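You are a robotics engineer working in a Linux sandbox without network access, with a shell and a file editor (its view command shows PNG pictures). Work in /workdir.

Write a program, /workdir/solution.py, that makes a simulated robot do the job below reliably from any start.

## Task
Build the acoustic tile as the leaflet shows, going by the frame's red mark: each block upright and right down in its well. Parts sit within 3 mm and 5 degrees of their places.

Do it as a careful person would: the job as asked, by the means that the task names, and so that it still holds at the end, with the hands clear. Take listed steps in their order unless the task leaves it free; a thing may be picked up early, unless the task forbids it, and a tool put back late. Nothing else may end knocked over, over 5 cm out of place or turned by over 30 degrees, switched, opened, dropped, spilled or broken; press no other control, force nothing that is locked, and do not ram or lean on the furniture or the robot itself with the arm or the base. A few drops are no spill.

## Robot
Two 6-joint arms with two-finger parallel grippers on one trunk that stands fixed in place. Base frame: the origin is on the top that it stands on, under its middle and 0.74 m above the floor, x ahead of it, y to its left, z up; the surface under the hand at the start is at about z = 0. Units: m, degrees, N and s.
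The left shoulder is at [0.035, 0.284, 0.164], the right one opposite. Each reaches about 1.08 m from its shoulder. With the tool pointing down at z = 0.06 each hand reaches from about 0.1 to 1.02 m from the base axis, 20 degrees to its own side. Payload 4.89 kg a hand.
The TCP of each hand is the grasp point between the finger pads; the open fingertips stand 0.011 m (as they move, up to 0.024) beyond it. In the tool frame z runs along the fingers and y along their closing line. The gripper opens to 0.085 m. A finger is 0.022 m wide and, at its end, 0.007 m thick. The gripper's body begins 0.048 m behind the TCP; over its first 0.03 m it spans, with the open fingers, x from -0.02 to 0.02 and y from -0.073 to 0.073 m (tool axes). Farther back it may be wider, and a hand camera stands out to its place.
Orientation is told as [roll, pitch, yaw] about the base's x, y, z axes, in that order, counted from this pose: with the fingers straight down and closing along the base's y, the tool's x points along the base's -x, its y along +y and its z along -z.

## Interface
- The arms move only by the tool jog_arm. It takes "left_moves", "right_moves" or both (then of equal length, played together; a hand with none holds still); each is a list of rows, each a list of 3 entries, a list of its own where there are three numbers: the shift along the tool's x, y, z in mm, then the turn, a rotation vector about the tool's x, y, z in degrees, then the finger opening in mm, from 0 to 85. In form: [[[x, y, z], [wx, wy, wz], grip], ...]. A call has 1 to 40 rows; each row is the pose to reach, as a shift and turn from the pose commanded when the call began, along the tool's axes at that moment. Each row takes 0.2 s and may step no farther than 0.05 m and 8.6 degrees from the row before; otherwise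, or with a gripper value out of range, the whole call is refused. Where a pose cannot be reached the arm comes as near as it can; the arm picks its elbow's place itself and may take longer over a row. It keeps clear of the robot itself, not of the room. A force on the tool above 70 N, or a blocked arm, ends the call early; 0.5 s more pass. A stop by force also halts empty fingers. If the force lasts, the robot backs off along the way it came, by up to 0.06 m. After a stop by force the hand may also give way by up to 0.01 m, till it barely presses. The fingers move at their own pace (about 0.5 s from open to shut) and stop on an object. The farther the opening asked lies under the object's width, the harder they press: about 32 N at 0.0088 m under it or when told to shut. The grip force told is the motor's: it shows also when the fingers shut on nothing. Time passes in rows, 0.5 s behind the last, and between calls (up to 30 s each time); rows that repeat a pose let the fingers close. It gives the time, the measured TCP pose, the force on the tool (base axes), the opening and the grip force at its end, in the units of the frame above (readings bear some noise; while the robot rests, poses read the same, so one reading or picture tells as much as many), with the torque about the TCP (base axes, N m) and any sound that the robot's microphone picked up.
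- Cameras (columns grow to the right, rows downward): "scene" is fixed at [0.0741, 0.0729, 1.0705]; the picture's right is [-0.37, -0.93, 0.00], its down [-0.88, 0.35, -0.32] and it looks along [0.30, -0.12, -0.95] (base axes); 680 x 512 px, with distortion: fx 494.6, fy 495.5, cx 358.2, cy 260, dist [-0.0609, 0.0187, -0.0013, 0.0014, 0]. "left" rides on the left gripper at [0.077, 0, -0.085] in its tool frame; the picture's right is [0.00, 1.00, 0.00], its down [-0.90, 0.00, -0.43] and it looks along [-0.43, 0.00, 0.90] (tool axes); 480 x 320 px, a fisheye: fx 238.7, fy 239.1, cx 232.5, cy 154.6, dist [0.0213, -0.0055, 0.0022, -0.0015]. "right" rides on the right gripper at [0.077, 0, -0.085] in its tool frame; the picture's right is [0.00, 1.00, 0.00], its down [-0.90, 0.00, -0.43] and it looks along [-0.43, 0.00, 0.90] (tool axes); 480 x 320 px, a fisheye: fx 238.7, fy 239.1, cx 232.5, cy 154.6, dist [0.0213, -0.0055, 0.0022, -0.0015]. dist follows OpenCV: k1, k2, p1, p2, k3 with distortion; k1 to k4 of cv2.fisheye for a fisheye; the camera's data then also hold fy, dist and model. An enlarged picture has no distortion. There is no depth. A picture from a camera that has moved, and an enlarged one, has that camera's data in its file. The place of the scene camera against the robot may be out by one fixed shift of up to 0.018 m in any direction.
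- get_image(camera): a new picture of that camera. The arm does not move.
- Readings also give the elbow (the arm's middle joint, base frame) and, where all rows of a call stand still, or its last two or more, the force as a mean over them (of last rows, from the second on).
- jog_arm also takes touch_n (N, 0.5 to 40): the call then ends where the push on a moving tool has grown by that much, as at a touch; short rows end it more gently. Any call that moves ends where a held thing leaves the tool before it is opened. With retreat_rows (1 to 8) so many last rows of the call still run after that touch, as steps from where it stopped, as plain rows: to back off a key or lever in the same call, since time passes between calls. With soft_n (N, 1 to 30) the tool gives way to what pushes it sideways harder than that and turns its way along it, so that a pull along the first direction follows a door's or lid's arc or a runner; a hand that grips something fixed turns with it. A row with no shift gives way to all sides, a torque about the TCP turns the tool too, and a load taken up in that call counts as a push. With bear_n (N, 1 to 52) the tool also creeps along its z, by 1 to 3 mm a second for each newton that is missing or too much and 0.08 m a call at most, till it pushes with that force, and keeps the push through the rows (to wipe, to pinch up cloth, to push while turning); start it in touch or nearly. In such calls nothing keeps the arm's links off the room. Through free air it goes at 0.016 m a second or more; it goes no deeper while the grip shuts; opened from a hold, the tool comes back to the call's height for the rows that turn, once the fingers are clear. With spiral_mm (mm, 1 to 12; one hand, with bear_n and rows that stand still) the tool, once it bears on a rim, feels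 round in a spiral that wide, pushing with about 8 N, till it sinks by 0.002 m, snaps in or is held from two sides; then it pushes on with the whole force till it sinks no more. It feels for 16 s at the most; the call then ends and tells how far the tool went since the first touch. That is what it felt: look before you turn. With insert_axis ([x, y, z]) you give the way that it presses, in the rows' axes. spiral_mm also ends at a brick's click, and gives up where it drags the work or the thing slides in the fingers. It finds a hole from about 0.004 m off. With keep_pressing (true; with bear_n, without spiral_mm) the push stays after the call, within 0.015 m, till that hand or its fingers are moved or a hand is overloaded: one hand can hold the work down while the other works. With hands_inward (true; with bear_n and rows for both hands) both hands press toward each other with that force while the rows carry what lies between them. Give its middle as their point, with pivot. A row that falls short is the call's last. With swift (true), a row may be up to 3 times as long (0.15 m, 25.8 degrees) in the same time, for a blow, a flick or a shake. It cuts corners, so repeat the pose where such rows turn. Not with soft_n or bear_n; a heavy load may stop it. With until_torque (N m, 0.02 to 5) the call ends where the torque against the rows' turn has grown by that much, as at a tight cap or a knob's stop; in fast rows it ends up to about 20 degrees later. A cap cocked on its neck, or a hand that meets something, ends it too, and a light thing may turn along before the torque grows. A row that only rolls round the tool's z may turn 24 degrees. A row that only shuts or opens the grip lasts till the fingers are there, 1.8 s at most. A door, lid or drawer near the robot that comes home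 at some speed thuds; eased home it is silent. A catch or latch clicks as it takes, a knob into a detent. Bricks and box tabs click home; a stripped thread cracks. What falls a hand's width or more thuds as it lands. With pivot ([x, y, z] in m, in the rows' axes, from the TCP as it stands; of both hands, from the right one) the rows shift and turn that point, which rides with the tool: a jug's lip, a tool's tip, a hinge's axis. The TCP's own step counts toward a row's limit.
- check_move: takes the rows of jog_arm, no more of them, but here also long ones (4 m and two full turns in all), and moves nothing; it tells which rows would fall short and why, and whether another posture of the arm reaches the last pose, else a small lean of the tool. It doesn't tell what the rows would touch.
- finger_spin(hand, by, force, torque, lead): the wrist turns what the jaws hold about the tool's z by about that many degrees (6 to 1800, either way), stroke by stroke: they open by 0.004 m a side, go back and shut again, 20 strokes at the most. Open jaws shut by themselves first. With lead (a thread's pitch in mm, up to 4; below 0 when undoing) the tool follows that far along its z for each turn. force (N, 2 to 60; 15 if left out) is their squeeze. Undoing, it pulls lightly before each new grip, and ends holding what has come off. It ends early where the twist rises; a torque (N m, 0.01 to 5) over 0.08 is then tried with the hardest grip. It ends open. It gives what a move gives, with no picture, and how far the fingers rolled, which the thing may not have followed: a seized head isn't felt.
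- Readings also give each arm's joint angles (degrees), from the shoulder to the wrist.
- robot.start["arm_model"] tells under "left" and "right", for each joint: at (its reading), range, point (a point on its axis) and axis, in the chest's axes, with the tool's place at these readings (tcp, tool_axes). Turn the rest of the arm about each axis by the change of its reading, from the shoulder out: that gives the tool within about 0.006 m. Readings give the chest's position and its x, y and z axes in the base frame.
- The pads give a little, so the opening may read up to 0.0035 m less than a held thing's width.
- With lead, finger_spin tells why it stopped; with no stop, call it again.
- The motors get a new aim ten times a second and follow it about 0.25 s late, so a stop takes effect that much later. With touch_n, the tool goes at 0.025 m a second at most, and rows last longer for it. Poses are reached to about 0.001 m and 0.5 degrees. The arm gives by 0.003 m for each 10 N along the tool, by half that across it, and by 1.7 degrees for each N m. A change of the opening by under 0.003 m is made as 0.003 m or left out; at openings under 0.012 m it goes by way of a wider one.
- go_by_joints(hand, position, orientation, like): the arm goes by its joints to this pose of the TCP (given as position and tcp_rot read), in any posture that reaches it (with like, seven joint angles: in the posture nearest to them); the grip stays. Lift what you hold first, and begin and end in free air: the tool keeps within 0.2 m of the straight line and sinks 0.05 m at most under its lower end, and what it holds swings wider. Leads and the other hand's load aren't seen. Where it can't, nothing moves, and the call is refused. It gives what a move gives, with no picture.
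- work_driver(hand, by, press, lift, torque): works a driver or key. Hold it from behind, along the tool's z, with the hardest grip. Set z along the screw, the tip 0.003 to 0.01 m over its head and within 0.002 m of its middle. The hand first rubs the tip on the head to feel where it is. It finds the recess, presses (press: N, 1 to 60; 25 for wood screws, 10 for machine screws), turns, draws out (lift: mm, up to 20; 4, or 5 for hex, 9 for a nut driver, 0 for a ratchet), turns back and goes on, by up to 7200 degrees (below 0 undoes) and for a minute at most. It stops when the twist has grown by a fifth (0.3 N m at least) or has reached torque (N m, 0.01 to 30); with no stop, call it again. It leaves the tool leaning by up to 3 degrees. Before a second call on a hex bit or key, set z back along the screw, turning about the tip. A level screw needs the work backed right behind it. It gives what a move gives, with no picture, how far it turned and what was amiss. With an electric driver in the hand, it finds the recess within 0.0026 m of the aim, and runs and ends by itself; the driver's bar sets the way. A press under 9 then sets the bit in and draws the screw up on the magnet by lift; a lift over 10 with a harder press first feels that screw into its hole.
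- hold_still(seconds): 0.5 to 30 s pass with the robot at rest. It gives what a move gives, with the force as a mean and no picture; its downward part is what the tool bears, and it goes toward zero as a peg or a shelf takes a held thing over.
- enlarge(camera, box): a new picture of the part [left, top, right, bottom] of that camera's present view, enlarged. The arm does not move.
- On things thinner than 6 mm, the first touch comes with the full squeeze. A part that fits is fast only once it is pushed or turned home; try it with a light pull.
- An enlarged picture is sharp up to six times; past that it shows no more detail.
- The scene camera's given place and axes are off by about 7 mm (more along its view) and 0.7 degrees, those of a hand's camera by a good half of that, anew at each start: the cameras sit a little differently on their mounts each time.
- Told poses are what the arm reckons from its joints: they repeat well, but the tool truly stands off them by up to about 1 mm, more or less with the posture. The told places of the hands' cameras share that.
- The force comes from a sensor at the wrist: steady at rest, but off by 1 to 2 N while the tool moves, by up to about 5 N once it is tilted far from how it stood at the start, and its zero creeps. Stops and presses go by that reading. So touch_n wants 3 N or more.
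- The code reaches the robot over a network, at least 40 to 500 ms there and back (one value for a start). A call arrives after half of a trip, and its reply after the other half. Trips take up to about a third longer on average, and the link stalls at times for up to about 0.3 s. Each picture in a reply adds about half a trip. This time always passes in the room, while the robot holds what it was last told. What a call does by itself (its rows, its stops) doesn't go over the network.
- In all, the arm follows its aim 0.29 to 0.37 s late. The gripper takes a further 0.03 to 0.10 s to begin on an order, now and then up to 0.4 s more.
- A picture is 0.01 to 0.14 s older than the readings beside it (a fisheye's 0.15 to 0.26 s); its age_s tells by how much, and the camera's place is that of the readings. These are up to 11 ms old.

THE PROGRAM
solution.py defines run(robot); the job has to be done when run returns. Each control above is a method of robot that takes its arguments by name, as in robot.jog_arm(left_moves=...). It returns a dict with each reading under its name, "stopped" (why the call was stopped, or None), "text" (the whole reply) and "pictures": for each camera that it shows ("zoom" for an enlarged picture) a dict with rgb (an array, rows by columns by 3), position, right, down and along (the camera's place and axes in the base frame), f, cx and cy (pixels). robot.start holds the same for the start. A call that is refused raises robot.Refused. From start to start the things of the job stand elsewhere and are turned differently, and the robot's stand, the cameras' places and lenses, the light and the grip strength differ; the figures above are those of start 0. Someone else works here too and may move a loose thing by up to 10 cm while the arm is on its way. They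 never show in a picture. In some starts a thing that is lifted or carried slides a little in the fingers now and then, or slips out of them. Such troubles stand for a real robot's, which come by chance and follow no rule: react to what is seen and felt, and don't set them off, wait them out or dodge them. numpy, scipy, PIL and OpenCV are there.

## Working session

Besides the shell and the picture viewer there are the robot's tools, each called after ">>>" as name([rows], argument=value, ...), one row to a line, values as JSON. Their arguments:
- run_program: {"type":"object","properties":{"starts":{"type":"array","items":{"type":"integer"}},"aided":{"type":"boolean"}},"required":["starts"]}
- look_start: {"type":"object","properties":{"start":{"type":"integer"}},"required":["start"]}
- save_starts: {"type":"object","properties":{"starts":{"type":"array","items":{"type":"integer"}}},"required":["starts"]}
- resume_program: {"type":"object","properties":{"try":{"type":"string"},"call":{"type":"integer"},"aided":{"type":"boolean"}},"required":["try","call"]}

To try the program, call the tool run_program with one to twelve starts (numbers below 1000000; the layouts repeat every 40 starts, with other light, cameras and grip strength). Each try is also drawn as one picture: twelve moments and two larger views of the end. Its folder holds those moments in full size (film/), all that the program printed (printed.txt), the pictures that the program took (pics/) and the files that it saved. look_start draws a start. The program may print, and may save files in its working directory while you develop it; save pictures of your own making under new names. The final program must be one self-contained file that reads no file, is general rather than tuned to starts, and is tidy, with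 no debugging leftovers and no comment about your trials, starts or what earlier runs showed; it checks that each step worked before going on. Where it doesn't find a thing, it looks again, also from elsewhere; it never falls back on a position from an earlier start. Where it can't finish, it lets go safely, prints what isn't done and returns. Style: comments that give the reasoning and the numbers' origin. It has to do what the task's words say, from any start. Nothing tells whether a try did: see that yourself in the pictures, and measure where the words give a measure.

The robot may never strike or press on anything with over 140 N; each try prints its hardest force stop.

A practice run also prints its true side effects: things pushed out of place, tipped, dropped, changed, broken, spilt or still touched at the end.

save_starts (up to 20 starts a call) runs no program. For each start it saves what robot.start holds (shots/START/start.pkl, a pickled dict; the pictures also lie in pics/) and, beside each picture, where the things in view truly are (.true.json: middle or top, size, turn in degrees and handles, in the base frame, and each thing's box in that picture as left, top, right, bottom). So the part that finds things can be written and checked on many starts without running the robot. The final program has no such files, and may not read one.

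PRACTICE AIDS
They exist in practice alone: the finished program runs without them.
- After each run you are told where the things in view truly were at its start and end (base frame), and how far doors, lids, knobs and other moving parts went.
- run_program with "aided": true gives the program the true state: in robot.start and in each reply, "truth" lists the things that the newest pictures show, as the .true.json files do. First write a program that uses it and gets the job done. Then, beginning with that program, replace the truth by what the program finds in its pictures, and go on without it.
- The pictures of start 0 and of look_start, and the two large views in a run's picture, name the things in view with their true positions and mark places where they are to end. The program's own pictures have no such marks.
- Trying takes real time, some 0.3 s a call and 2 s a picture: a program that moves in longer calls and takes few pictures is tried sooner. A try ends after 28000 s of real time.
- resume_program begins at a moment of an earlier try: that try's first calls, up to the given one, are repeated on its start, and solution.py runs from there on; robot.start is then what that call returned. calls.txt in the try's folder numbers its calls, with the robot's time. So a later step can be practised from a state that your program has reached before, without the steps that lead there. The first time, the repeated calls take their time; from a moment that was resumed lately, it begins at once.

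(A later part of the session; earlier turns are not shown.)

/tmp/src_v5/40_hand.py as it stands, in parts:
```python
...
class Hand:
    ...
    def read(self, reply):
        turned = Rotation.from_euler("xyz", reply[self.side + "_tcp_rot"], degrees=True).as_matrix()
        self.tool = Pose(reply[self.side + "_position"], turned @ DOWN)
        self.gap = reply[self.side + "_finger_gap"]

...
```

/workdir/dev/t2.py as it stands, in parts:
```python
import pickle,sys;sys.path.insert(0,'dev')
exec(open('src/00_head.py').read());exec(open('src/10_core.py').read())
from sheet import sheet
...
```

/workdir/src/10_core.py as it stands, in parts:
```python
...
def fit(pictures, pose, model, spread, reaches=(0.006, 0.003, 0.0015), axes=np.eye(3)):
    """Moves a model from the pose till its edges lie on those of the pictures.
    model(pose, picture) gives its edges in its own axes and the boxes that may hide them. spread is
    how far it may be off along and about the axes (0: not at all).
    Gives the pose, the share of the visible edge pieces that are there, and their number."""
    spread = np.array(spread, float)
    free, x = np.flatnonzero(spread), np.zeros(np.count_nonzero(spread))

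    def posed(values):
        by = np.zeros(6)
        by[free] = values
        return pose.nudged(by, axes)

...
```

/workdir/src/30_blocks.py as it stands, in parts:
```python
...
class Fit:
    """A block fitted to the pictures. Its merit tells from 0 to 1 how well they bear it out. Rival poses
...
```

```bash
cd /workdir && cat src/30_blocks.py src/40_hand.py
```

```text
# ---------------------------------------------------------------- blocks and obstacles

# How far a fit may move a block: along x, y and z, then about them. All pieces of an edge share its
# error, so these are a third of what is really to be expected.
LEVEL = (0.01, 0.01, 0.0007, 0, 0, 10)              # one that rests on the table or a tray
ANYHOW = (0.01, 0.01, 0.01, 15, 15, 15)             # one that has fallen on something
IN_WELL = (0.001, 0.001, 0.0004, 0, 0, 1)
GRIPPED = (0.0004, 0.002, 0.002, 0.3, 0.7, 0.3)     # y: the closing line, z: the plumb line
SLID = (0.0015, 0.002, 0.004, 0.3, 2, 0.3)


def colour_share(pictures, box, others=()):
    """How much of what shows of the block has its colour, and how much of its near faces shows."""
    coloured, whole, visible = 0.0, 1e-9, 0.0
    for picture in pictures:
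        eye = box.pose.into(picture.camera.at)
        facing = (np.abs(eye) - box.half) / np.linalg.norm(eye)
        faces = np.flatnonzero(facing > 0.12)
        grids = [lattice(*[[np.sign(eye[k])] if i == k else np.linspace(-0.7, 0.7, 4) for i in range(3)]) for k in faces]
        points = box.pose.out(np.reshape(grids, (-1, 3)) * box.half)
        seen, pixels = picture.sees(points, others), picture.project(points)
        area = np.repeat((facing / box.half)[faces], 16) * seen
        # In the hand's shadow, cream has the colour of the wood round it.
        shaded = box.kind == "cream" and np.linalg.norm(box.pose.at - picture.tool.at) < 0.15
        coloured += area @ (sample(picture.colours[box.kind], pixels) + shaded * sample(picture.colours["wood"], pixels))
        whole, visible = whole + area.sum(), max(visible, seen.sum() / max(len(seen), 1))
    return coloured / whole, visible


class Fit:
    """A block fitted to the pictures. Its merit tells from 0 to 1 how well they bear it out. Rival poses
    are compared by their support instead, or one that hides a faint edge would beat the true one."""

    def __init__(self, pictures, box, others, spread, reaches=(0.006, 0.003, 0.0015), axes=np.eye(3)):
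        shape = block(box.kind)
        pose, share, seen = fit(pictures, box.pose, lambda pose, p: (box_edges(shape, pose.into(p.camera.at)), others),
                                spread, reaches, axes)
        self.box = box.at(pose)
        colour, visible = colour_share(pictures, self.box, others)
        # A block shows 12 pieces of edge from straight above and up to 36 from the side.
        # Of a cream block, only the top may show as cream.
        needed = 0.35 if box.kind == "cream" else 0.6
        self.merit = share * min(1, colour / needed) * (seen >= 9 and visible > 0.3)
        self.support = seen * (2 * self.merit - 1)              # pieces that are there, less those that aren't


def likely_places(pictures, kind, places, number):
    """Those of the places, up to that number, where the pictures best show this kind's colour."""
    agree, views = np.ones(len(places)), np.zeros(len(places))
    for picture in pictures:
        # Whichever way a block is turned, its outline holds a disc of 15 mm radius round its middle.
        pixels = picture.project(places)
        disc = pixels[:, None] + 0.010 * picture.scale(places)[:, None, None] * lattice([-1, 0, 1], [-1, 0, 1])
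        seen = sample(picture.unscreened, pixels) > 0.5
        agree *= np.where(seen, 0.15 + 0.85 * sample(picture.colours[kind], disc).mean(1), 0.7)
        views += seen
    ranked = np.argsort(-agree * (views > 0))[:number]
    return places[ranked[(agree[ranked] ** (1 / len(pictures)) > 0.45) & (views[ranked] > 0)]]


def best_poses(pictures, kind, places, turns, number):
    """Tries a block's edges at all the places in all the turns; gives the few that look best, well apart."""
    if not len(places):
        return []
    half = block(kind).half
    signs = np.array([np.roll((0, a, b), k) for k in range(3) for a in (-1, 1) for b in (-1, 1)], np.float32)
    ways = (signs == 0).astype(np.float32)
    total, counted = np.zeros((2, len(places), len(turns)))
    for picture in pictures:
        middles = picture.camera.into(places).astype(np.float32)
        for t, axes in enumerate((picture.camera.axes.T @ turns).astype(np.float32)):
            shown = ((-middles @ axes)[:, None] * signs > half).any(2)
            ends = middles[:, None, None] + (((signs[:, None] + ways[:, None] * np.array([[-0.6], [0], [0.6]])) * half) @ axes.T)
            pixels = picture.f * ends[..., :2] / np.maximum(ends[..., 2:], 1e-3) + picture.middle
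            run = pixels[:, :, 2] - pixels[:, :, 0]
            normal = np.round(np.arctan2(run[..., 0], -run[..., 1]) * 12 / np.pi).astype(int)[..., None] % 12
            column, row = np.moveaxis(np.clip(pixels + 0.5, 0, np.array(picture.rgb.shape[1::-1]) - 1).astype(int), -1, 0)
            weight = picture.unscreened[row, column] * shown[..., None]
            total[:, t] += (picture.edge_maps[normal, row, column] * weight).sum((1, 2))
            counted[:, t] += weight.sum((1, 2))
    score, chosen = total / (counted + 4), []
    while len(chosen) < number and score.max() > 0.25:
        p, t = np.unravel_index(score.argmax(), score.shape)
        chosen.append(block(kind, Pose(places[p], turns[t])))
        alike = np.einsum("tij,ij->t", turns, turns[t]) > 1 + 2 * np.cos(np.radians(22))
        score[np.ix_(np.linalg.norm(places - places[p], axis=1) < 0.011, alike)] = 0
        score[np.linalg.norm(places - places[p], axis=1) < 0.025] *= 0.93     # give other spots their turn
    return chosen


def overlap(a, b):
    """Whether two blocks would stand in each other by more than two fits may be off."""
    return clearance([a.grown(-0.004)], [b]) < 1e-6


def refit(pictures, box, others):
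    """A resting block fitted anew. One view tells a tilt poorly, so a level block stays level unless
    tilting it (as on a tray's rim) bears out a whole edge more."""
    tilted = Fit(pictures, box, others, (0.003,) * 3 + (3,) * 3)
    if min(box.pose.tilt, 90 - box.pose.tilt) > 0.01:
        return tilted
    level = Fit(pictures, box, others, LEVEL)
    return tilted if level.merit < 0.72 and tilted.support > level.support + 5 else level


def sits(pictures, seat, others, bar=SURE):
    """Whether a block is seen right down in its well. A well has 1 mm of play, so a block stays up only
    if it is wedged askew, and then its top stands 4 mm or more to one side."""
    found = Fit(pictures, seat, others, IN_WELL, (0.003, 0.0015))
    return found.merit > bar and np.linalg.norm(found.box.pose.at - seat.pose.at) < 0.002


def confirm(pictures, guesses, known, spread, bar=SURE):
    """Those of the guessed blocks that the pictures bear out, fitted; the best first."""
    boxes = []
    # Blocks may hide each other, so those that look half right are judged again behind the surer ones.
    for found in sorted((Fit(pictures, guess, known, spread) for guess in guesses), key=lambda found: -found.merit):
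        if found.merit > 0.35 and not any(overlap(found.box, other) for other in boxes + known):
            found = Fit(pictures, found.box, boxes + known, spread, (0.003, 0.0015))
            if found.merit > bar and found.box.corners()[:, 2].min() > -0.006:
                boxes.append(found.box)
    return boxes


def find_blocks(pictures, kinds, middle, radius, known, ways=("upright",), bar=SURE):
    """Blocks within the radius, where no known box stands. They are looked for "upright" or
    "lying" on the table or a tray, or "anyhow" (fallen on something: that takes two views or more)."""
    ticks, guesses = np.arange(-radius, radius, 0.004), []
    ground = np.c_[lattice(ticks, ticks) + middle[:2], np.zeros(len(ticks) ** 2)]
    for kind, way in product(kinds, ways):
        if way == "upright":
            places, turns = ground + (HEIGHT[kind] + TRAY) / 2 * UP, turn_z(np.arange(0, 90, 10))
        elif way == "lying":
            places, turns = ground + (SIDE + TRAY) / 2 * UP, turn_z(np.arange(0, 180, 10)) @ turn((0, 90, 0))
        else:
            places = np.concatenate([ground + z * UP for z in np.arange(0.02, 0.13, 0.005)])
            turns = np.array([turn(tilt * turn_z(toward)[:, 0]) @ turn_z(spin) for tilt in range(0, 91, 15)
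                              for toward in np.linspace(0, 360, 1 + int(24 * np.sin(np.radians(tilt))), False)
                              for spin in toward + np.arange(0, 90, 15)])
        for box in known:
            near = np.abs(places - box.pose.at).max(1) < np.linalg.norm(box.half) + 0.012
            near[near] = box.distance(places[near]) < 0.012
            places = places[~near]
        guesses += best_poses(pictures, kind, likely_places(pictures, kind, places, 150000 // len(turns)), turns, 24)
    return confirm(pictures, guesses, known, ANYHOW if "anyhow" in ways else LEVEL, bar)


def find_held(picture, box):
    """The block as it hangs in the hand. The pads keep it centred and square; along them it may have slid
    or swung. Only one or two of its faces show, so another pose than that at the grip has to fit better."""
    across = picture.tool.axes[:, 1]
    axes = np.column_stack([np.cross(across, UP), across, UP])

    def worth(found):
        """A slide of 8 mm or a swing of 5 degrees has to be borne out by one more piece of edge."""
        pose = found.box.pose
        return found.support - np.linalg.norm(pose.at - box.pose.at) / 0.008 - angle_between(pose.axes, box.pose.axes) / 5

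    fits = [Fit([picture], box, [], GRIPPED, axes=axes)]
    if fits[0].merit < 0.85 or np.linalg.norm(fits[0].box.pose.at - box.pose.at) > 0.002:
        ticks = np.arange(-0.033, 0.034, 0.003)
        turns = turn(np.outer(np.arange(-40, 41, 5), across)) @ box.pose.axes
        guesses = [box.at(box.pose.shifted(-slide * UP)) for slide in np.arange(0.003, 0.03, 0.003)]
        guesses += best_poses([picture], box.kind, box.pose.at + lattice(ticks, [0], ticks) @ axes.T, turns, 12)
        fits += [Fit([picture], guess, [], SLID, axes=axes) for guess in guesses]
    best = max(fits, key=worth)
    return best.box if best.merit > SURE else box


def find_clutter(picture):
    """Big pale things on the table, like the tub, as boxes. The tub's rim is 45 to 50 mm high."""
    pale = (picture.colours["white"] + picture.colours["teal"] > 0.5) & (picture.unscreened > 0)
    pale = cv2.morphologyEx(pale.astype(np.uint8), cv2.MORPH_OPEN, np.ones((3, 3)))
    _, labels, stats, _ = cv2.connectedComponentsWithStats(cv2.morphologyEx(pale, cv2.MORPH_CLOSE, np.ones((5, 5))))
    boxes = []
    for k in 1 + np.flatnonzero(stats[1:, 4] > 2500):
        points = picture.on_plane(np.argwhere(labels == k)[:, ::-1], 0.045)[:, :2]
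        points = points[np.linalg.norm(points - picture.camera.at[:2], axis=1) < 0.45]
        if len(points) > 2000:
            middle, size, yaw = cv2.minAreaRect(points.astype(np.float32))
            boxes.append(Box(Pose(middle + (0.0275,), turn_z(yaw)), size + (0.055,)))
    return boxes


# ---------------------------------------------------------------- the leaflet

def read_panel(picture, corners):
    """Reads a four-cornered patch as the frame from above. Gives the kind for each well, and the corners
    in the frame's order; None unless it shows 16 plain fields, four of each colour, and one red mark."""
    square = np.float32([(-1, -1), (1, -1), (1, 1), (-1, 1)]) * FRAME / 2

    def colours_at(points, corners):
        mapping = cv2.getPerspectiveTransform(square, np.float32(corners))
        return sample(picture.smooth, cv2.perspectiveTransform(np.float32(points).reshape(1, -1, 2), mapping)[0])

    bar = lattice(np.linspace(MARK[0] + 0.002, MARK[1], 4), np.linspace(-0.025, 0.025, 8))
    red = [redness(colours_at(bar, np.roll(corners, k, 0))).mean() for k in range(4)]
    corners = np.roll(corners, np.argmax(red), 0)
    spots = lattice(*[np.linspace(-0.01, 0.01, 4)] * 2)
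    fields = np.log([colours_at(well_middle(cell)[:2] + spots, corners) + 10 for cell in CELLS])
    tone, left, kinds = np.median(fields, 1), list(range(16)), {}
    # By rank, so that the light and the camera's cast don't matter: the bluest four are blue, the
    # darkest of the rest brown, the reddest of the rest orange.
    for kind, trait in (("blue", (-1, 0, 1)), ("brown", (-1, -1, 0)), ("orange", (1, 0, -1)), ("cream", (1, 1, 1))):
        left.sort(key=lambda k: -tone[k] @ trait)
        kinds[kind], left = left[:4], left[4:]
    typical = {kind: np.median(tone[members], 0) for kind, members in kinds.items()}
    apart = min(np.linalg.norm(a - b) for a, b in combinations(typical.values(), 2))
    stray = max(np.linalg.norm(fields[k] - typical[kind], axis=1).mean() for kind in kinds for k in kinds[kind])
    if apart < 0.3 or stray > 0.45 * apart or np.diff(np.sort(red))[-1] < 0.05:
        return None
    return {CELLS[k]: kind for kind in kinds for k in kinds[kind]}, corners


def find_plan(picture):
    """Looks for the leaflet's view from above among the drawings, which are holes in the white paper."""
    rgb = picture.smooth / picture.wood * WOOD
    paper = (rgb.min(2) > 0.72 * rgb.max(2)) & (rgb.mean(2) > 0.6 * np.percentile(rgb.mean(2), 75))
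    ink = cv2.morphologyEx((~paper).astype(np.uint8), cv2.MORPH_CLOSE, np.ones((2, 2)), anchor=(0, 0))
    for size in (3, 5, 9):                            # opening takes off the ruled lines and the letters
        outlines, _ = cv2.findContours(cv2.morphologyEx(ink, cv2.MORPH_OPEN, np.ones((size, size))),
                                       cv2.RETR_LIST, cv2.CHAIN_APPROX_SIMPLE)
        for outline in outlines:
            hull = cv2.convexHull(outline, clockwise=True)
            if cv2.contourArea(outline) > 900 and len(hull) >= 4:
                corners = cv2.approxPolyN(hull, 4).reshape(-1, 2).astype(np.float32)
                if len(corners) == 4 and cv2.contourArea(hull) > 0.88 * cv2.contourArea(corners):
                    # The frame's corners run anticlockwise from above; rows grow downward in a picture.
                    plan = read_panel(picture, corners[::-1] if cv2.contourArea(corners, True) > 0 else corners)
                    if plan:
                        return plan
    return None


def leaflet_card(picture, corners):
    """The leaflet as a box, from where the corners of its view from above are seen."""
    corners = corners[np.argsort(picture.rays(corners)[:, 2] / np.linalg.norm(picture.rays(corners), axis=1))]
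    edges = np.array([picture.on_plane(corners[:2], PANEL[0]), picture.on_plane(corners[2:], PANEL[1])])
    middle, runs = edges.mean((0, 1)), edges[:, 1] - edges[:, 0]
    leftward = (runs * np.sign(np.cross(middle - picture.camera.at, runs)[:, 2:])).sum(0)
    panel = Pose(middle, turn_z(heading(leftward) - 90) @ turn((0, LEAN, 0)))
    up_the_card = SHEET[1] / 2 - middle[2] / np.cos(np.radians(LEAN))
    # 15 mm more all round: the panel is small, so it tells the card's turn to some 3 degrees only.
    return Box(panel @ Pose((0, PANEL[2], up_the_card)), (0,) + SHEET).grown(0.015)


# ---------------------------------------------------------------- an arm

class Hand:
    """One arm. Each move aims from the pose last read, so errors don't add up."""

    def __init__(self, robot, side):
        self.robot, self.side, self.sign = robot, side, 1 if side == "left" else -1
        self.mount, self.wood = Pose(), WOOD        # its camera's error and cast
        self.opening, self.held, self.parked = OPEN, None, False     # held: a block in the tool's axes
        self.read(robot.start)

    def read(self, reply):
        turned = Rotation.from_euler("xyz", reply[self.side + "_tcp_rot"], degrees=True).as_matrix()
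        self.tool = Pose(reply[self.side + "_position"], turned @ DOWN)
        self.gap = reply[self.side + "_finger_gap"]

    def wrist(self, pose):
        """Where the wrist, 0.245 m behind the TCP, stands from the arm's first axis (x, y)."""
        return pose.out((0, 0, -0.245))[:2] - (BASE[0], self.sign * BASE[1])

    def may_reach(self, pose):
        """A quick sieve before check_move is asked: the fingers point down rather than level, the wrist
        is off the upper arm and off its stop, and the hand is not over on the other arm's side."""
        return (pose.axes[2, 2] < -0.45 and np.linalg.norm(self.wrist(pose)) > FOLDED
                and self.sign * pose.at[1] > -0.22 and abs(self.attitude(pose)[2]) < ROLL)

    def attitude(self, pose):
        """The tool's lean (a rotation vector), its yaw, and its roll: that yaw against the arm's heading.
        The yaw is unwrapped so that going straight from one to another never passes the wrist's stop."""
        axis = np.cross(-UP, pose.axes[:, 2])
        lean = axis / (np.linalg.norm(axis) + 1e-12) * pose.tilt
        wrist = self.wrist(pose)
        ahead = heading(wrist) + self.sign * np.degrees(np.arcsin(min(1, BASE[2] / np.linalg.norm(wrist))))
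        roll = (heading((turn(-lean) @ pose.axes @ DOWN)[:, 0]) - ahead + 180) % 360 - 180
        return lean, ahead + roll, roll

    def line(self, start, goal, step=0.04):
        """Poses for the rows from one pose to another, with half a step to start and to stop."""
        a, b = (np.r_[pose.at, lean, yaw] for pose in (start, goal) for lean, yaw, _ in [self.attitude(pose)])
        change = b - a
        rows = int(max(np.linalg.norm(change[:3]) / step, (np.linalg.norm(change[3:6]) + abs(change[6])) / 8)) + 1
        shares = np.r_[np.arange(0.5, rows), rows] / rows if rows > 1 else [1]
        return [Pose(x[:3], turn(x[3:6]) @ turn_z(x[6]) @ DOWN) for x in a + np.outer(shares, change)]

    def rows(self, path):
        steps = [self.tool.inverse() @ pose for pose in path]
        return {self.side + "_moves": [[(step.at * 1000).tolist(),
                                        Rotation.from_matrix(step.axes).as_rotvec(degrees=True).tolist(),
                                        float(self.opening * 1000)] for step in steps]}

    def can_follow(self, path):
        reply = self.robot.check_move(**self.rows(path[::-(len(path) // 24 + 1)][::-1]))
        return "would fall short" not in reply["text"]

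    def follow(self, path, opening=None, **options):
        """Goes along the path; False if the arm was stopped or didn't get there."""
        self.opening, self.parked = self.opening if opening is None else opening, False
        while path:
            # A call takes 40 rows, and a row's rotation vector tells half a turn at most.
            number = next((k for k, pose in enumerate(path[:40]) if angle_between(self.tool.axes, pose.axes) > 165), 40)
            part, path = path[:number], path[number:]
            reply = self.robot.jog_arm(**self.rows(part), **options)
            self.read(reply)
            if reply["stopped"] or np.linalg.norm(self.tool.at - part[-1].at) > 0.005:
                return False
        return True

    def move(self, goal, step=0.04, **options):
        return self.follow(self.line(self.tool, goal, step), **options)

    def set_fingers(self, opening):
        """Three rows: the fingers may start 0.5 s late and need 0.2 s."""
        self.follow([self.tool] * 3, opening)

    def holds(self):
        """The fingers stand off the opening asked only while something is between them."""
        return self.gap > self.opening + SQUEEZE / 2 - 0.002

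    def bodies(self):
        """The hand and its load, in the tool's axes. The fingers may still be on their way."""
        return hand_boxes(self.gap) + ([self.held] if self.held else hand_boxes(self.opening))


# ---------------------------------------------------------------- grips

# The eight ways that a block fits a well: four sides to the front, either end up.
WAYS_UP = [turn_z(yaw) @ turn((flip, 0, 0)) for yaw in (0, 90, 180, 270) for flip in (0, 180)]


def carry(boxes, pose):
    return [box.carried(pose) for box in boxes]


class Grip:
    """A way for a hand to take a block. Its cost counts in units of about 15 degrees of lean."""

    def __init__(self, hand, box, pose, width, depth):
        self.hand, self.box, self.pose, self.width = hand, box, pose, width
        self.opening = self.drop = None             # settled as the planning goes on
        self.cost = pose.tilt / 15 + 0.024 / depth + abs(hand.attitude(pose)[2]) / 180

    @property
    def held(self):
        return self.box.carried(self.pose.inverse())


def grips(hand, box):
    """Grips across two opposite faces, upright or leaning about the closing line, as deep as the
    pads (37 mm) go with some to spare, or less."""
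    ends = box.pose.out(np.outer((-1, 0, 1), UP) * (box.half[2] - 0.015))
    for across, width in zip(box.pose.axes.T, 2 * box.half):
        if abs(across[2]) > 0.6 or width > 0.06:
            continue
        down = (across * across[2] - UP) / np.sqrt(1 - across[2] ** 2)
        for along in turn(np.outer((0, 10, -10, 22, -22, 34, -34, 45, -45, 58, -58), across)) @ down:
            # The fingers aim at the middle or near an end, and the depth counts from where that line enters.
            entries, slope = [], along @ box.pose.axes
            for aim in ends[ends[:, 2] > box.pose.at[2] - 0.008]:
                entry = aim - along * np.min((box.half + np.sign(slope) * box.pose.into(aim)) / (np.abs(slope) + 1e-9))
                if all(np.linalg.norm(entry - other) > 0.008 for other in entries):
                    entries.append(entry)
            for entry, depth, y in product(entries, (0.028, 0.022, 0.0165, 0.013, 0.0115, 0.0098), (across, -across)):
                pose = Pose(entry + (depth - fingertip(width)) * along, np.column_stack([np.cross(y, along), y, along]))
                if hand.may_reach(pose):
                    yield Grip(hand, box, pose, width, depth)
```

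```bash
cd /workdir && sed -n 1,280p src/50_job.py
```

```text
# ---------------------------------------------------------------- the job

class GiveUp(Exception):
    pass


class Bench:
    """What is known of the table, and the looking that keeps it up to date."""

    def __init__(self, robot):
        self.robot, self.hands = robot, [Hand(robot, "left"), Hand(robot, "right")]
        self.frame, self.leaflet, self.pattern = None, [], {}
        self.filled, self.loose = {}, []            # kinds by well, and all other blocks
        self.last_seen = None                       # where a block went missing
        # The table with the trays' floors, the arms' feet and the pole of the scene camera.
        self.table = span((-1, -1, -0.1), (1.5, 1, TRAY))
        # Any block may be moved unseen, so the hands travel over the height of the tallest.
        self.headroom = span((-1, -1, -0.1), (1.5, 1, TRAY + max(HEIGHT.values())))
        self.fixtures = [Box(Pose((BASE[0], y, 0)), (0.18, 0.18, 0.3)) for y in (-BASE[1], BASE[1])]
        self.fixtures.append(Box(Pose((0.05, 0, 0)), (0.09, 0.09, 1.0)))

    def frame_box(self, height=RIM):
        return Box(self.frame @ Pose(height / 2 * UP), (FRAME, FRAME, height))

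    def blocks(self, but=None):
        inside = [seated(kind, cell).carried(self.frame) for cell, kind in self.filled.items()]
        return inside + [box for box in self.loose if box is not but]

    def solids(self):
        """Where no further block can be: in the known ones and the fixtures, and under the wells' floor."""
        return self.blocks() + self.fixtures + [self.frame_box(FLOOR)]

    def obstacles(self, but=None):
        return [self.table] + self.fixtures + self.leaflet + self.blocks(but) + ([self.frame_box()] if self.frame else [])

    def missing(self):
        known = [box.kind for box in self.blocks()] + [hand.held.kind for hand in self.hands if hand.held]
        return [kind for kind in HEIGHT if known.count(kind) < list(self.pattern.values()).count(kind)]

    # ---- getting about

    def route(self, hand, start, goal, bodies):
        """Up, across and down, as low as leaves room: a load that slips should not fall far."""
        obstacles = self.obstacles() + [self.headroom]
        for height in np.r_[np.arange(max(start.at[2], goal.at[2]), 0.34, 0.01), max(0.34, goal.at[2])]:
            a, b = (pose.shifted((height - pose.at[2]) * UP) for pose in (start, goal))
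            across = hand.line(a, b)
            if all(clearance(carry(bodies, p), obstacles, q.at - p.at) > 0.9 * ROOM for p, q in zip([a] + across, across)):
                break
        return hand.line(start, a) + across + hand.line(b, goal)

    def backed_off(self, pose, way, bodies, more=()):
        """The nearest pose that way that leaves room round hand and load."""
        obstacles = self.obstacles() + list(more)
        for distance in np.arange(0.01, 0.2, 0.005):
            if clearance(carry(bodies, pose.shifted(distance * way)), obstacles, 0.2 * UP) > ROOM:
                break
        return pose.shifted(distance * way)

    def park(self, hand):
        """High over its own side, out of the other arm's way."""
        if not hand.parked:
            path = self.route(hand, hand.tool, Pose((0.38, hand.sign * 0.48, 0.30), DOWN), hand.bodies())
            hand.parked = hand.follow(path + path[-1:])

    def take_turn(self, hand):
        self.park(self.hands[self.hands[0] is hand])

    def travel(self, hand, goal, check=False):
        self.take_turn(hand)
        path = self.route(hand, hand.tool, goal, hand.bodies())
        return (not check or hand.can_follow(path)) and hand.follow(path + [goal])    # a still row, for a picture

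    # ---- looking

    def look(self, hand, part):
        data = self.robot.enlarge(camera=hand.side, box=part)["pictures"]["zoom"]
        return Picture(data, hand.tool, hand.gap, hand.mount, hand.wood, self.leaflet)

    def view(self, hand, at, yaw=0, pitch=0, part=WIDE):
        """A picture from this place of the TCP, or from higher up if something is in the way; or None."""
        pose = self.backed_off(Pose(at - 0.01 * UP, turn_z(yaw) @ turn((0, pitch, 0)) @ DOWN), UP, hand.bodies())
        if not hand.held:
            hand.opening = OPEN
        if hand.may_reach(pose) and self.travel(hand, pose, check=True):
            return self.look(hand, part)
        return None

    def find_frame(self, hand):
        """Looks for the frame, first where it was last or before the robot, then round about."""
        middle = self.frame.at if self.frame else np.array([0.34, 0.02, 0])
        for shift, yaw in product([(0, 0), (-0.08, 0), (0, 0.15), (0, -0.15), (0.12, 0)], (0, 60, -60)):
            picture = self.view(hand, middle + (shift + (0.30,)), yaw)
            if picture:
                load = carry([hand.held], hand.tool) if hand.held else []
                frame = find_frame(picture, self.filled, self.loose + load)
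                if frame:
                    self.frame = frame
                    return picture
        raise GiveUp("the frame was not found")

    def read_leaflet(self, hand):
        """The camera looks 25 degrees ahead of the fingers; 40 more face the leaning card."""
        places = [(0.06, 0, 0.32), (0.08, -0.12, 0.28), (0, 0.12, 0.32), (-0.05, 0, 0.36)]
        for place, yaw, part in product(places, (0, 30, -30), CARD):
            picture = self.view(hand, self.frame.at + place, yaw, -40, part)
            plan = picture and find_plan(picture)
            if plan:
                self.pattern, self.leaflet = plan[0], [leaflet_card(picture, plan[1])]
                return
        raise GiveUp("the leaflet could not be read")

    def calibrate(self, hand):
        """Three views of the frame, a quarter turn apart, give this camera's true place and its cast."""
        for _ in range(3):
            pictures = [self.view(hand, self.frame.at + turn_z(yaw) @ (0.015, 0, 0.17), yaw, part=AHEAD)
                        for yaw in hand.sign * np.array([-90, 0, 90])]
            pictures = [picture for picture in pictures if picture]
            found = len(pictures) > 1 and calibrate(pictures, self.frame, self.filled)
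            if found:
                hand.mount, self.frame = found
                hand.wood = np.median([wood_colour(picture, self.frame) for picture in pictures], 0)
                return
            self.find_frame(hand)
        raise GiveUp(f"the {hand.side} camera's views of the frame don't agree")

    def survey(self):
        """Finds the frame, reads the leaflet, and has each hand look over its own side."""
        for hand in self.hands:
            # The hands start near the leaflet's top (0.26 m), which hasn't been seen yet.
            hand.move(hand.tool.shifted(max(0.34 - hand.tool.at[2], 0) * UP))
        left = self.hands[0]
        left.wood = wood_colour(self.find_frame(left), self.frame)
        self.read_leaflet(left)
        for hand in self.hands:
            self.calibrate(hand)
            picture = self.view(hand, np.array([max(self.frame.at[0], 0.32), self.frame.at[1] + hand.sign * 0.3, 0.3]))
            if picture:
                # The frame and the cream blocks may look pale too, but are no clutter.
                self.fixtures += [box for box in find_clutter(picture)
                                  if box.distance(self.frame.at) > FRAME / 2 and box.half[:2].min() > 0.04]
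                self.note(find_blocks([picture], HEIGHT, hand.tool.at, 0.25, self.solids()))

    def note(self, boxes):
        """A block counts as in its well within the task's 3 mm and 5 degrees; a view from above tells
        its height 3 mm worse than that."""
        for box in boxes:
            inside = self.frame.inverse() @ box.pose
            cell = min(CELLS, key=lambda cell: np.linalg.norm(inside.at - well_middle(cell)))
            off = np.abs(inside.at - seated(box.kind, cell).pose.at)
            if (self.pattern[cell] == box.kind and (off < (0.003, 0.003, 0.006)).all()
                    and min(angle_between(inside.axes, way) for way in WAYS_UP) < 5):
                self.filled[cell] = box.kind
            else:
                self.loose.append(box)

    def review(self, pictures):
        """Fits the loose blocks near the hand anew, and forgets those that should show but don't."""
        tool = pictures[-1].tool
        for box in sorted(self.loose, key=lambda box: -box.corners()[:, 2].max()):
            others = self.blocks(but=box)
            colour, visible = colour_share(pictures, box, others)
            gone = visible > 0.6 and colour < 0.2
            if visible > 0.45 and np.linalg.norm((box.pose.at - tool.at)[:2]) < 0.12:
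                found = refit(pictures, box, others + [self.frame_box()])
                if found.merit > SURE:
                    box.pose = found.box.pose
                gone = found.merit <= SURE and (gone or visible > 0.8)
            if gone:
                self.lose(box)

    def lose(self, box):
        self.loose = [other for other in self.loose if other is not box]
        self.last_seen = box.pose.at

    def discover(self, pictures, spot):
        """Adds the missing blocks that the pictures show round the spot: on the table, in a well, or fallen
        on something. The fewer the views (of three), the better they have to fit."""
        bar = SURE + 0.1 * (3 - len(pictures))

        def look_for(*ways):
            for box in find_blocks(pictures, self.missing(), spot, 0.16, self.solids(), ways, bar):
                if box.kind in self.missing():
                    self.note([box])

        look_for("upright", "lying")
        for kind, cell in product(self.missing(), CELLS):
            seat = seated(kind, cell).carried(self.frame)
            # From straight above, an empty well has the outline of a block and nearly the colour of a cream one.
            aslant = [p for p in pictures if np.linalg.norm((p.camera.at - seat.pose.at)[:2]) > 0.2 * p.camera.at[2]]
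            if (aslant and kind in self.missing() and not any(overlap(seat, other) for other in self.blocks())
                    and sits(aslant, seat, self.blocks() + [self.frame_box()], SURE + 0.1 * (3 - len(aslant)))):
                self.note([seat])
        if len(pictures) > 1:
            look_for("anyhow")

    def search(self):
        """Looks for missing blocks: from three sides where one was last seen, then farther and farther off."""
        start = self.frame.at if self.last_seen is None else self.last_seen * (1, 1, 0)
        spots = sorted(lattice((0.24, 0.46), np.arange(-0.6, 0.61, 0.2), [0.0]), key=lambda at: np.linalg.norm(at - start))
        for spot in [start] + spots:
            hand = min(self.hands, key=lambda hand: 0.1 * hand.parked - hand.sign * spot[1])
            # Near its own foot an arm can't point down, so it looks from farther out.
            at = np.array([max(spot[0], 0.3 if abs(spot[1]) > 0.25 else 0.2), spot[1], 0.21])
            pictures = []
            for yaw in (0, -90 * hand.sign, 90 * hand.sign):
                picture = self.view(hand, at, yaw)
                if picture:
                    pictures.append(picture)
                    self.review(pictures)
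                    self.discover(pictures, spot)
                    if not self.missing():
                        return


class Builder(Bench):
    """Plans and makes the moves."""

    def __init__(self, robot):
        super().__init__(robot)
        self.spare_places, self.wanted = [], []     # wanted: the blocks of which one is to be moved next
        self.tried, self.stuck = [], 0              # the grips made so far, and how often none was found

    def due(self):
        """The kind that the leaflet's present step is about; None when all wells are filled."""
        return next((kind for kind in HEIGHT for cell in CELLS if self.pattern[cell] == kind and cell not in self.filled), None)

    # ---- planning

    def drops(self, hand, held, width, start, box=None, aside=False):
        """Ways to put a held block down, as (cost, the tool's pose, the well or None), cheapest first.
        A spare place costs a second grip. A fallen block that can't be stood up from where it lies is first
        laid on one. box is the block while it isn't taken yet."""
        obstacles, loose = self.obstacles(but=box), [other for other in self.loose if other is not box]
        targets = [(0, seated(held.kind, cell).carried(self.frame).pose, cell) for cell in CELLS
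                   if self.pattern[cell] == held.kind == self.due() and cell not in self.filled and not aside]
        # A spare place is best with 40 mm round the block, for the fingers of the next grip.
        places, regrip = np.reshape(self.spare_places, (-1, 3)), 8 * bool(targets)
        rooms = np.min([other.distance(places + 0.02 * UP) for other in obstacles[1:]], 0) - SIDE / 2
        stances = [(regrip, Pose(HEIGHT[held.kind] / 2 * UP, self.frame.axes))]
        if held.carried(start).pose.tilt > 45:
            stances += [(regrip + 12, Pose(SIDE / 2 * UP, self.frame.axes @ turn(tip))) for tip in ((90, 0, 0), (0, 90, 0))]
        targets += [(cost + 150 * max(0.04 - room, 0), stance.shifted(at), None)
                    for (cost, stance), (at, room) in product(stances, zip(places, rooms)) if room > 0.018
                    and all(other.distance(at) > 0.08 for other in self.wanted if aside and other in loose)]
        options, yaw = [], hand.attitude(start)[1]
        for (cost, target, cell), way in product(targets, WAYS_UP):
            pose = target @ Pose(axes=way) @ held.pose.inverse()
            if hand.may_reach(pose):
                cost += pose.tilt / 15 + abs(hand.attitude(pose)[1] - yaw) / 180 + 2 * np.linalg.norm(pose.at - start.at)
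                options.append((cost, pose, cell))
        shut, released = hand_boxes(width), hand_boxes(width + 0.012)
        # Once the block is in the hand it may do to let go a little above the floor.
        spare = 0.0 if box else TIGHT
        for cost, pose, cell in sorted(options, key=lambda option: option[0]):
            raised, others = pose.shifted(spare * UP), loose if cell else obstacles[1:]
            free = not others or clearance([held.carried(pose)], others, 0.15 * UP) > TIGHT
            if free and min(clearance(carry(shut, raised), obstacles, 0.15 * UP),
                            clearance(carry(released, raised), obstacles, -0.1 * pose.axes[:, 2])) > TIGHT:
                yield cost, pose, cell

    def fit_fingers(self, grip):
        """Picks the opening that leaves most room to the block and its neighbours; False if too little."""
        others, way = self.obstacles(but=grip.box), -0.12 * grip.pose.axes[:, 2]
        if clearance(carry(hand_boxes(grip.width), grip.pose), others, 0.15 * UP) < TIGHT:
            return False
        room, grip.opening = max((min(0.007, clearance(carry(hand_boxes(gap), grip.pose), others + [grip.box], way)), gap)
                                 for gap in grip.width + np.array([0.016, 0.012, 0.009]))
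        grip.cost += 300 * (0.007 - room)
        return room > TIGHT

    def hover(self, grip):
        return self.backed_off(grip.pose, -grip.pose.axes[:, 2], hand_boxes(grip.opening), [self.headroom])

    def in_reach(self, grip):
        hand, hover, bodies = grip.hand, self.hover(grip), hand_boxes(grip.width) + [grip.held]
        self.take_turn(hand)
        lifted, over = (pose.shifted(0.08 * UP) for pose in (grip.pose, grip.drop))
        return hand.can_follow(self.route(hand, hand.tool, hover, bodies[:-1]) + hand.line(hover, grip.pose, 0.02)
                               + hand.line(lifted, over) + hand.line(over, grip.drop, 0.02))
```

```bash
cd /workdir && sed -n 281,530p src/50_job.py
```

```text
    def choose(self, candidates, aside=False, check=True):
        """The cheapest grip that has room, leads to a place for the block and is in reach; or None.
        The tests cost time, so only the grip that is cheapest so far goes on to its next one."""
        order, out_of_reach = count(), []
        queue = [(grip.cost, next(order), grip) for grip in candidates]
        heapq.heapify(queue)
        while queue:
            grip = heapq.heappop(queue)[2]
            if grip.opening is None:
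                if not self.fit_fingers(grip):
                    continue
            elif grip.drop is None:
                cost, grip.drop, _ = next(self.drops(grip.hand, grip.held, grip.width, grip.pose, grip.box, aside), (0, None, None))
                if grip.drop is None:
                    continue
                grip.cost += cost
            elif any(grip.hand is other.hand and grip.box is other.box and np.allclose(grip.pose.axes, other.pose.axes)
                     for other in out_of_reach):
                continue
            elif not check or self.in_reach(grip):
                return grip
            else:
                out_of_reach.append(grip)
                continue
            heapq.heappush(queue, (grip.cost, next(order), grip))
        return None

    def grip_for(self, boxes, aside=False):
        """A hand keeps to its own side and the frame. The one at work is preferred, and so is another
        grip than one that has been tried on the same spot."""
        candidates = []
        for hand, box in product(self.hands, boxes):
            if hand.sign * (box.pose.at[1] - self.frame.at[1]) > -0.15:
                tried = [other.pose for other in self.tried if other.hand is hand and overlap(other.box, box)]
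                for grip in grips(hand, box):
                    grip.cost += 1.5 * hand.parked + 2 * sum(angle_between(pose.axes, grip.pose.axes) < 5 for pose in tried)
                    candidates.append(grip)
        return self.choose(candidates, aside)

    # ---- moving a block

    def pick(self, grip, aside):
        """Takes the block, looking on the way: it may have been moved. True if it hangs in the hand."""
        hand, box = grip.hand, grip.box
        hand.opening = grip.opening
        if not self.travel(hand, self.hover(grip)):
            return False
        known = len(self.loose)
        self.review([self.look(hand, NEAR)])
        if len(self.loose) < known:
            return False
        grip = self.choose([g for g in grips(hand, box) if angle_between(g.pose.axes, grip.pose.axes) < 12], aside, False)
        if not grip:
            return False
        hover = self.hover(grip)
        there = hand.move(hover, opening=grip.opening) and hand.move(grip.pose, 0.005, touch_n=TOUCH)
        found = refit([self.look(hand, NEAR)], box, self.blocks(but=box) + [self.frame_box()])
        if not there or found.merit < SURE or np.linalg.norm(found.box.pose.at - box.pose.at) > 0.005:
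            hand.move(hover, 0.02)
            self.lose(box)
            return False
        hand.set_fingers(grip.width - SQUEEZE)
        self.lose(box)
        if abs(hand.gap - grip.width + 0.002) > 0.004:
            hand.set_fingers(grip.opening)
            hand.move(hover, 0.02)
            return False
        hand.held = found.box.carried(hand.tool.inverse())
        hand.held.pose.at[1] = 0
        hand.move(self.backed_off(hand.tool, UP, hand.bodies()), 0.02)
        return self.still_held(hand)

    def still_held(self, hand):
        if not hand.holds():
            self.last_seen, hand.held = hand.tool.at, None
            hand.move(self.backed_off(hand.tool, UP, hand.bodies()), 0.02)
        return hand.held is not None

    def see_frame(self, picture, others):
        """Fits the frame anew; False if it isn't about where it was."""
        pose, share, seen = fit([picture], self.frame, frame_model(self.filled, others), (0.004, 0.004, 0.001, 0, 0, 1.5))
        if share > 0.7 and seen > 15:
            self.frame = Pose(pose.at * (1, 1, 0), pose.axes)
        return share > 0.7 and seen > 15

    def lower(self, hand, goal):
        """Sets the block down by touch. Gives how far above its goal the tool ended."""
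        # It stops with the block 5 mm over the lead-in, to take out what the arm has strayed on the way.
        poised = goal.shifted((RIM - FLOOR + 0.005) * UP)
        if hand.move(goal.shifted((hand.tool.at[2] - goal.at[2]) * UP)) and hand.move(poised, 0.005, touch_n=TOUCH):
            for _ in range(2):
                if np.linalg.norm((hand.tool.at - goal.at)[:2]) > 0.0004:
                    hand.move(poised)
            # Aimed 3 mm too low, the arm (0.3 mm a newton) can press no harder than 10 N.
            hand.move(goal.shifted(-0.003 * UP), 0.003, touch_n=TOUCH)
            # The lead-in takes a firmer push to draw a block in.
            if 0.003 < hand.tool.at[2] - goal.at[2] < RIM - FLOOR and hand.holds():
                hand.move(hand.tool.shifted((goal.at[2] - 0.002 - hand.tool.at[2]) * UP), 0.002, touch_n=3 * TOUCH)
        return hand.tool.at[2] - goal.at[2]

    def let_go(self, hand):
        box, hand.held = hand.held.carried(hand.tool), None
        hand.set_fingers(hand.opening + SQUEEZE + 0.012)
        back = self.backed_off(hand.tool, -hand.tool.axes[:, 2], hand.bodies(), [box])
        hand.follow(hand.line(hand.tool, back, 0.02) + [back])
        self.last_seen = box.pose.at

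    def check_placed(self, hand, box, cell):
        """Looks whether the block stands as it should; if not, it counts as missing."""
        picture = self.look(hand, NEAR)
        if cell is None:
            self.note(confirm([picture], [box], self.solids(), LEVEL))
            # Each spare place is used once, so that no awkward case comes round again.
            self.spare_places = [at for at in self.spare_places if box.distance(at) > 0.01]
        elif sits([picture], box, self.blocks() + [self.frame_box()]):
            self.filled[cell] = box.kind

    def put_down(self, hand, aside):
        """Brings the held block to a well, or else to a spare place."""
        width, blocked = hand.opening + SQUEEZE, 0
        for _ in range(12):
            for _, pose, cell in self.drops(hand, hand.held, width, hand.tool, aside=aside or blocked >= 3):
                hover = self.backed_off(pose, UP, hand.bodies())
                path = self.route(hand, hand.tool, hover, hand.bodies())
                if hand.can_follow(path + hand.line(hover, pose, 0.02)):
                    break
            else:
                break
            hand.follow(path + [hover])
            if not self.still_held(hand):
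                return
            picture = self.look(hand, NEAR)
            load = find_held(picture, hand.held.carried(hand.tool))
            hand.held = load.carried(hand.tool.inverse())
            if cell and not self.see_frame(picture, self.loose + [load]):
                blocked += 1
                self.find_frame(hand)
                continue
            # With the block as it truly hangs, the same way down must still be free.
            goal = next((other for _, other, well in self.drops(hand, hand.held, width, hand.tool, aside=not cell)
                         if well == cell and np.linalg.norm(other.at - pose.at) < 0.03
                         and angle_between(other.axes, pose.axes) < 6), None)
            if goal is None:
                continue
            short = self.lower(hand, goal)
            if not self.still_held(hand):
                return
            if short < BEVEL - FLOOR - 0.002:
                box = hand.held.carried(goal)
                self.let_go(hand)
                self.check_placed(hand, box, cell)
                return
            blocked += 1
            hand.move(self.backed_off(hand.tool, UP, hand.bodies()), 0.02)
            if not self.still_held(hand):
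                return
        raise GiveUp(f"no free place was found for a {hand.held.kind} block")

    def move_one(self):
        """Moves the next block. What lies on the frame comes first; what hems a block in is put aside."""
        on_frame = [box for box in self.loose if clearance([box], [self.frame_box()], -0.1 * UP) < 1e-6]
        due = [box for box in self.loose if box.kind == self.due() and box not in on_frame]
        self.wanted = on_frame + due
        grip, aside = self.grip_for(on_frame) or self.grip_for(due), False
        if not grip and self.wanted:
            apart = {box: clearance([box], self.wanted) for box in self.loose if box not in self.wanted}
            nearest = sorted((box for box in apart if apart[box] < 0.06), key=apart.get)
            grip, aside = next(filter(None, (self.grip_for([box], True) for box in nearest)), None), True
        if grip:
            self.tried.append(grip)
            if self.pick(grip, aside):
                self.put_down(grip.hand, aside)
        elif self.stuck < 3:
            # What seems out of reach may have been seen wrongly, so it is looked for anew.
            self.stuck += 1
            for box in self.wanted:
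                self.lose(box)
        else:
            raise GiveUp(f"no {self.due()} block was found that a hand can take")

    def inspect(self):
        """Looks over the whole tile; a block that doesn't show in its well counts as missing again."""
        hand = min(self.hands, key=lambda hand: hand.parked)
        doubted = dict(self.filled)
        for shift in [(0, 0)] + list(product((-PITCH, PITCH), repeat=2)):
            # The camera, 77 mm off the tool's axis, has to look down between the taller blocks.
            picture = self.view(hand, self.frame.out(shift + (0.22,)) + (0.06, 0, 0), part=AHEAD)
            if picture and not self.see_frame(picture, self.loose):
                self.find_frame(hand)
            for cell, kind in list(doubted.items()) if picture else ():
                box = seated(kind, cell).carried(self.frame)
                if sits([picture], box, [other for other in self.blocks() if not overlap(box, other)] + [self.frame_box()]):
                    del doubted[cell]
            if not doubted:
                return
        for cell in doubted:
            self.last_seen = self.frame.out(well_middle(cell))
            del self.filled[cell]

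    def build(self):
        self.survey()
        # Flat places to stand a block on: where one stood, and the bare table round the frame.
        self.spare_places = [box.pose.at * (1, 1, 0) + TRAY * UP for box in self.loose]
        self.spare_places += list(self.frame.out(lattice((-0.06, 0, 0.06), (-0.142, 0.142), [0])))
        self.spare_places += list(self.frame.out(lattice([-0.145], (-0.07, 0.07), [0])))
        known, inspected = len(CELLS), False
        for _ in range(4 * len(CELLS)):             # far more than mishaps take; it only ends a hopeless case
            # A block that a search has missed is searched for again when the work can't go on without it.
            if self.missing() and (len(self.blocks()) < known or all(box.kind != self.due() for box in self.loose)):
                self.search()
                known = len(self.blocks())
            if self.due():
                self.move_one()
            elif inspected:
                return
            inspected = not self.due()
            if inspected:
                self.inspect()
        raise GiveUp("too many moves went wrong")

    def finish(self):
        """Sets down what a hand may still hold, right where it is, and takes both hands clear."""
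        for hand in sorted(self.hands, key=lambda hand: hand.parked):
            if hand.held:
                hand.move(hand.tool.shifted(-hand.held.carried(hand.tool).corners()[:, 2].min() * UP), 0.005, touch_n=TOUCH)
                self.let_go(hand)
            self.park(hand)


def run(robot):
    builder = Builder(robot)
    try:
        builder.build()
        print("The tile is built: all 16 blocks were seen upright and right down in their wells.")
    except (GiveUp, robot.Refused) as trouble:
        empty = [f"{builder.pattern.get(cell, 'a block')} in row {cell[0] + 1}, column {cell[1] + 1}"
                 for cell in CELLS if cell not in builder.filled]
        print(f"Not finished: {trouble}. Still to do (rows from the red mark, columns from the right): {'; '.join(empty)}.")
    try:
        builder.finish()
    except robot.Refused as trouble:
        print(f"The hands could not be taken clear: {trouble}")
```

```bash
cd /workdir && cp -r src /tmp/src_v6 && python3 - <<'E'
p='src/30_blocks.py'
s=open(p).read()
s=s.replace("""    # Blocks may hide each other, so those that look half right are judged again behind the surer ones.
""","""    # Those that look half right are fitted once more, now behind the surer ones that may hide them.
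""")
s=s.replace("found = Fit(pictures, found.box, boxes + known, spread, (0.003, 0.0015))","found = Fit(pictures, found.box, boxes + known, spread)")
open(p,'w').write(s)
p='src/10_core.py'
s=open(p).read()
s=s.replace("Gives the pose, the share of the visible edge pieces that are there, and their number.","Gives the pose, the share of the visible edge pieces that are there, and how many are visible.")
open(p,'w').write(s)
E
cat dev/t23.py; time python3 dev/t23.py 015 014
```

```text
# replay every search of logged runs
exec(open('/workdir/dev/state.py').read())
import os,re
for d in sorted(sum([glob.glob(f'/workdir/runs/{a}*') for a in sys.argv[1:]],[])):
    name=os.path.basename(d);seq=[]
    for l in open(d+'/dbg.txt'):
        m=re.search(r'#(\d+)\]   discover (\d) \S+ (.*)',l)
        if not m: continue
        n,k=int(m[1]),int(m[2]);seq=seq[:k-1]+[n] if k>1 else [n]
        if m[3].strip()=='[] []': continue
        B,L,i=builder(name,n);P=[rpic(e) for e in L if e['n'] in seq];old=list(B.loose);of=dict(B.filled);t=time.time()
        B.discover(P,P[-1].tool.at*(1,1,0));out=[]
        for b in [b for b in B.loose if b not in old]+[seated(B.filled[c],c).carried(B.frame) for c in B.filled if c not in of]:
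            T=min([t for t in L[i]['truth'] if t['name'].startswith(b.kind)] or [dict(centre=np.zeros(3),tilt=-1)],key=lambda t:np.linalg.norm(t['centre']-b.pose.at));err=np.linalg.norm(T['centre']-b.pose.at)
            if err>0.005 or abs(min(T['tilt'],180-T['tilt'])-b.pose.tilt)>8: out.append(f"WRONG {bs(b)} err {err*1000:.0f} true tilt {T['tilt']}")
            else: out.append('ok')
        if out!=['ok']: print(name,seq,out or 'nothing',f'{time.time()-t:.1f}s','| was',re.sub(r'@\S+ \S+ \S+','',m[3])[:90],flush=True)
014_start17 [390, 393] ['WRONG brown@[493.0, -212.0, 22.0] tilt 90 err 6 true tilt 86'] 1.4s | was ['brown tilt90.0 yaw71 ERR[3.3, -1.4, -5.2] truetilt 86'] []
014_start17 [399] nothing 0.8s | was ['brown tilt90.0 yaw69 ERR[3.8, -0.8, -4.2] truetilt 86'] []
014_start17 [405] nothing 0.8s | was ['brown tilt90.0 yaw69 ERR[3.9, -0.9, -4.1] truetilt 86'] []
014_start20 [55] nothing 0.6s | was ['cream tilt0.0 yaw55 ERR[133.3, -149.8, -2.3] truetilt 0', 'cream tilt0.0 yaw-4 ERR[0.9, 
014_start20 [294] ['WRONG blue@[341.0, -264.0, 23.0] tilt 90 err 6 true tilt 95'] 0.5s | was ['blue tilt90.0 yaw92 ERR[3.0, -2.9, -5.0] truetilt 95'] []
014_start21 [284] nothing 0.8s | was ['blue tilt0.0 yaw48 ERR[0.9, -16.8, 8.8] truetilt 95'] []
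014_start21 [290] ['WRONG blue@[335.0, 195.0, 23.0] tilt 90 err 7 true tilt 95'] 0.5s | was ['blue tilt90.0 yaw137 ERR[2.7, 0.6, -5.9] truetilt 95'] []
014_start21 [333] nothing 0.7s | was ['blue tilt90.0 yaw137 ERR[2.9, -0.8, -6.9] truetilt 95'] []
014_start21 [339] nothing 0.7s | was ['blue tilt90.0 yaw136 ERR[2.9, -0.8, -6.8] truetilt 95'] []
014_start21 [409, 412] nothing 2.2s | was ['brown tilt14.4 yaw14 ERR[-37.0, -60.8, 109.3] truetilt 86'] []
014_start23 [290] nothing 0.2s | was ['blue tilt0.0 yaw31 ERR[0.5, -0.9, 2.7] truetilt 0'] []
014_start23 [293] nothing 0.1s | was ['blue tilt0.0 yaw30 ERR[6.8, 3.8, 2.4] truetilt 0'] []
014_start23 [296] nothing 0.1s | was ['blue tilt0.0 yaw33 ERR[-0.5, -0.0, 2.5] truetilt 0'] []
014_start23 [299] nothing 0.1s | was ['blue tilt0.0 yaw32 ERR[0.6, 0.2, 2.5] truetilt 0'] []
014_start7 [288, 291] nothing 2.0s | was ['blue tilt48.2 yaw177 ERR[19.8, 68.2, 85.4] truetilt 90'] []
015_start29 [321, 324] nothing 2.6s | was ['brown tilt66.2 yaw-176 ERR[-0.6, -0.0, -0.0] truetilt 66'] []
015_start30 [225, 228] nothing 2.0s | was ['orange tilt0.7 yaw79 ERR[-0.2, -0.3, -0.5] truetilt 0'] []
015_start32 [271] ['WRONG blue@[370.0, -203.0, 24.0] tilt 90 err 5 true tilt 96'] 0.5s | was ['blue tilt90.0 yaw97 ERR[-0.5, -1.3, -5.3] truetilt 96'] []
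015_start34 [173] nothing 0.5s | was ['orange tilt0.0 yaw-6 ERR[-1.1, -0.5, -1.9] truetilt 0'] []
015_start34 [173, 176] ['WRONG cream@[184.0, -253.0, 19.0] tilt 0 err 7 true tilt 17'] 0.5s | was ['cream tilt0.0 yaw42 ERR[0.6, -2.7, -5.6] truetilt 17'] []
015_start35 [94] nothing 1.0s | was ['cream tilt0.0 yaw0 ERR[0.3, -0.6, -1.7] truetilt 0'] []
015_start38 [159, 162] ['WRONG orange@[240.0, -171.0, 30.0] tilt 0 err 297 true tilt -1'] 3.5s | was ['orange tilt0.6 yaw10 ERR[-22.9, -41.6, 1.7] truetilt 0'] []
015_start38 [420] ['WRONG brown@[356.0, -117.0, 23.0] tilt 90 err 5 true tilt 93'] 0.4s | was ['brown tilt90.0 yaw124 ERR[1.3, 0.3, -5.1] truetilt 93'] []
real	2m22.496s
user	2m22.485s
sys	0m3.415s
```

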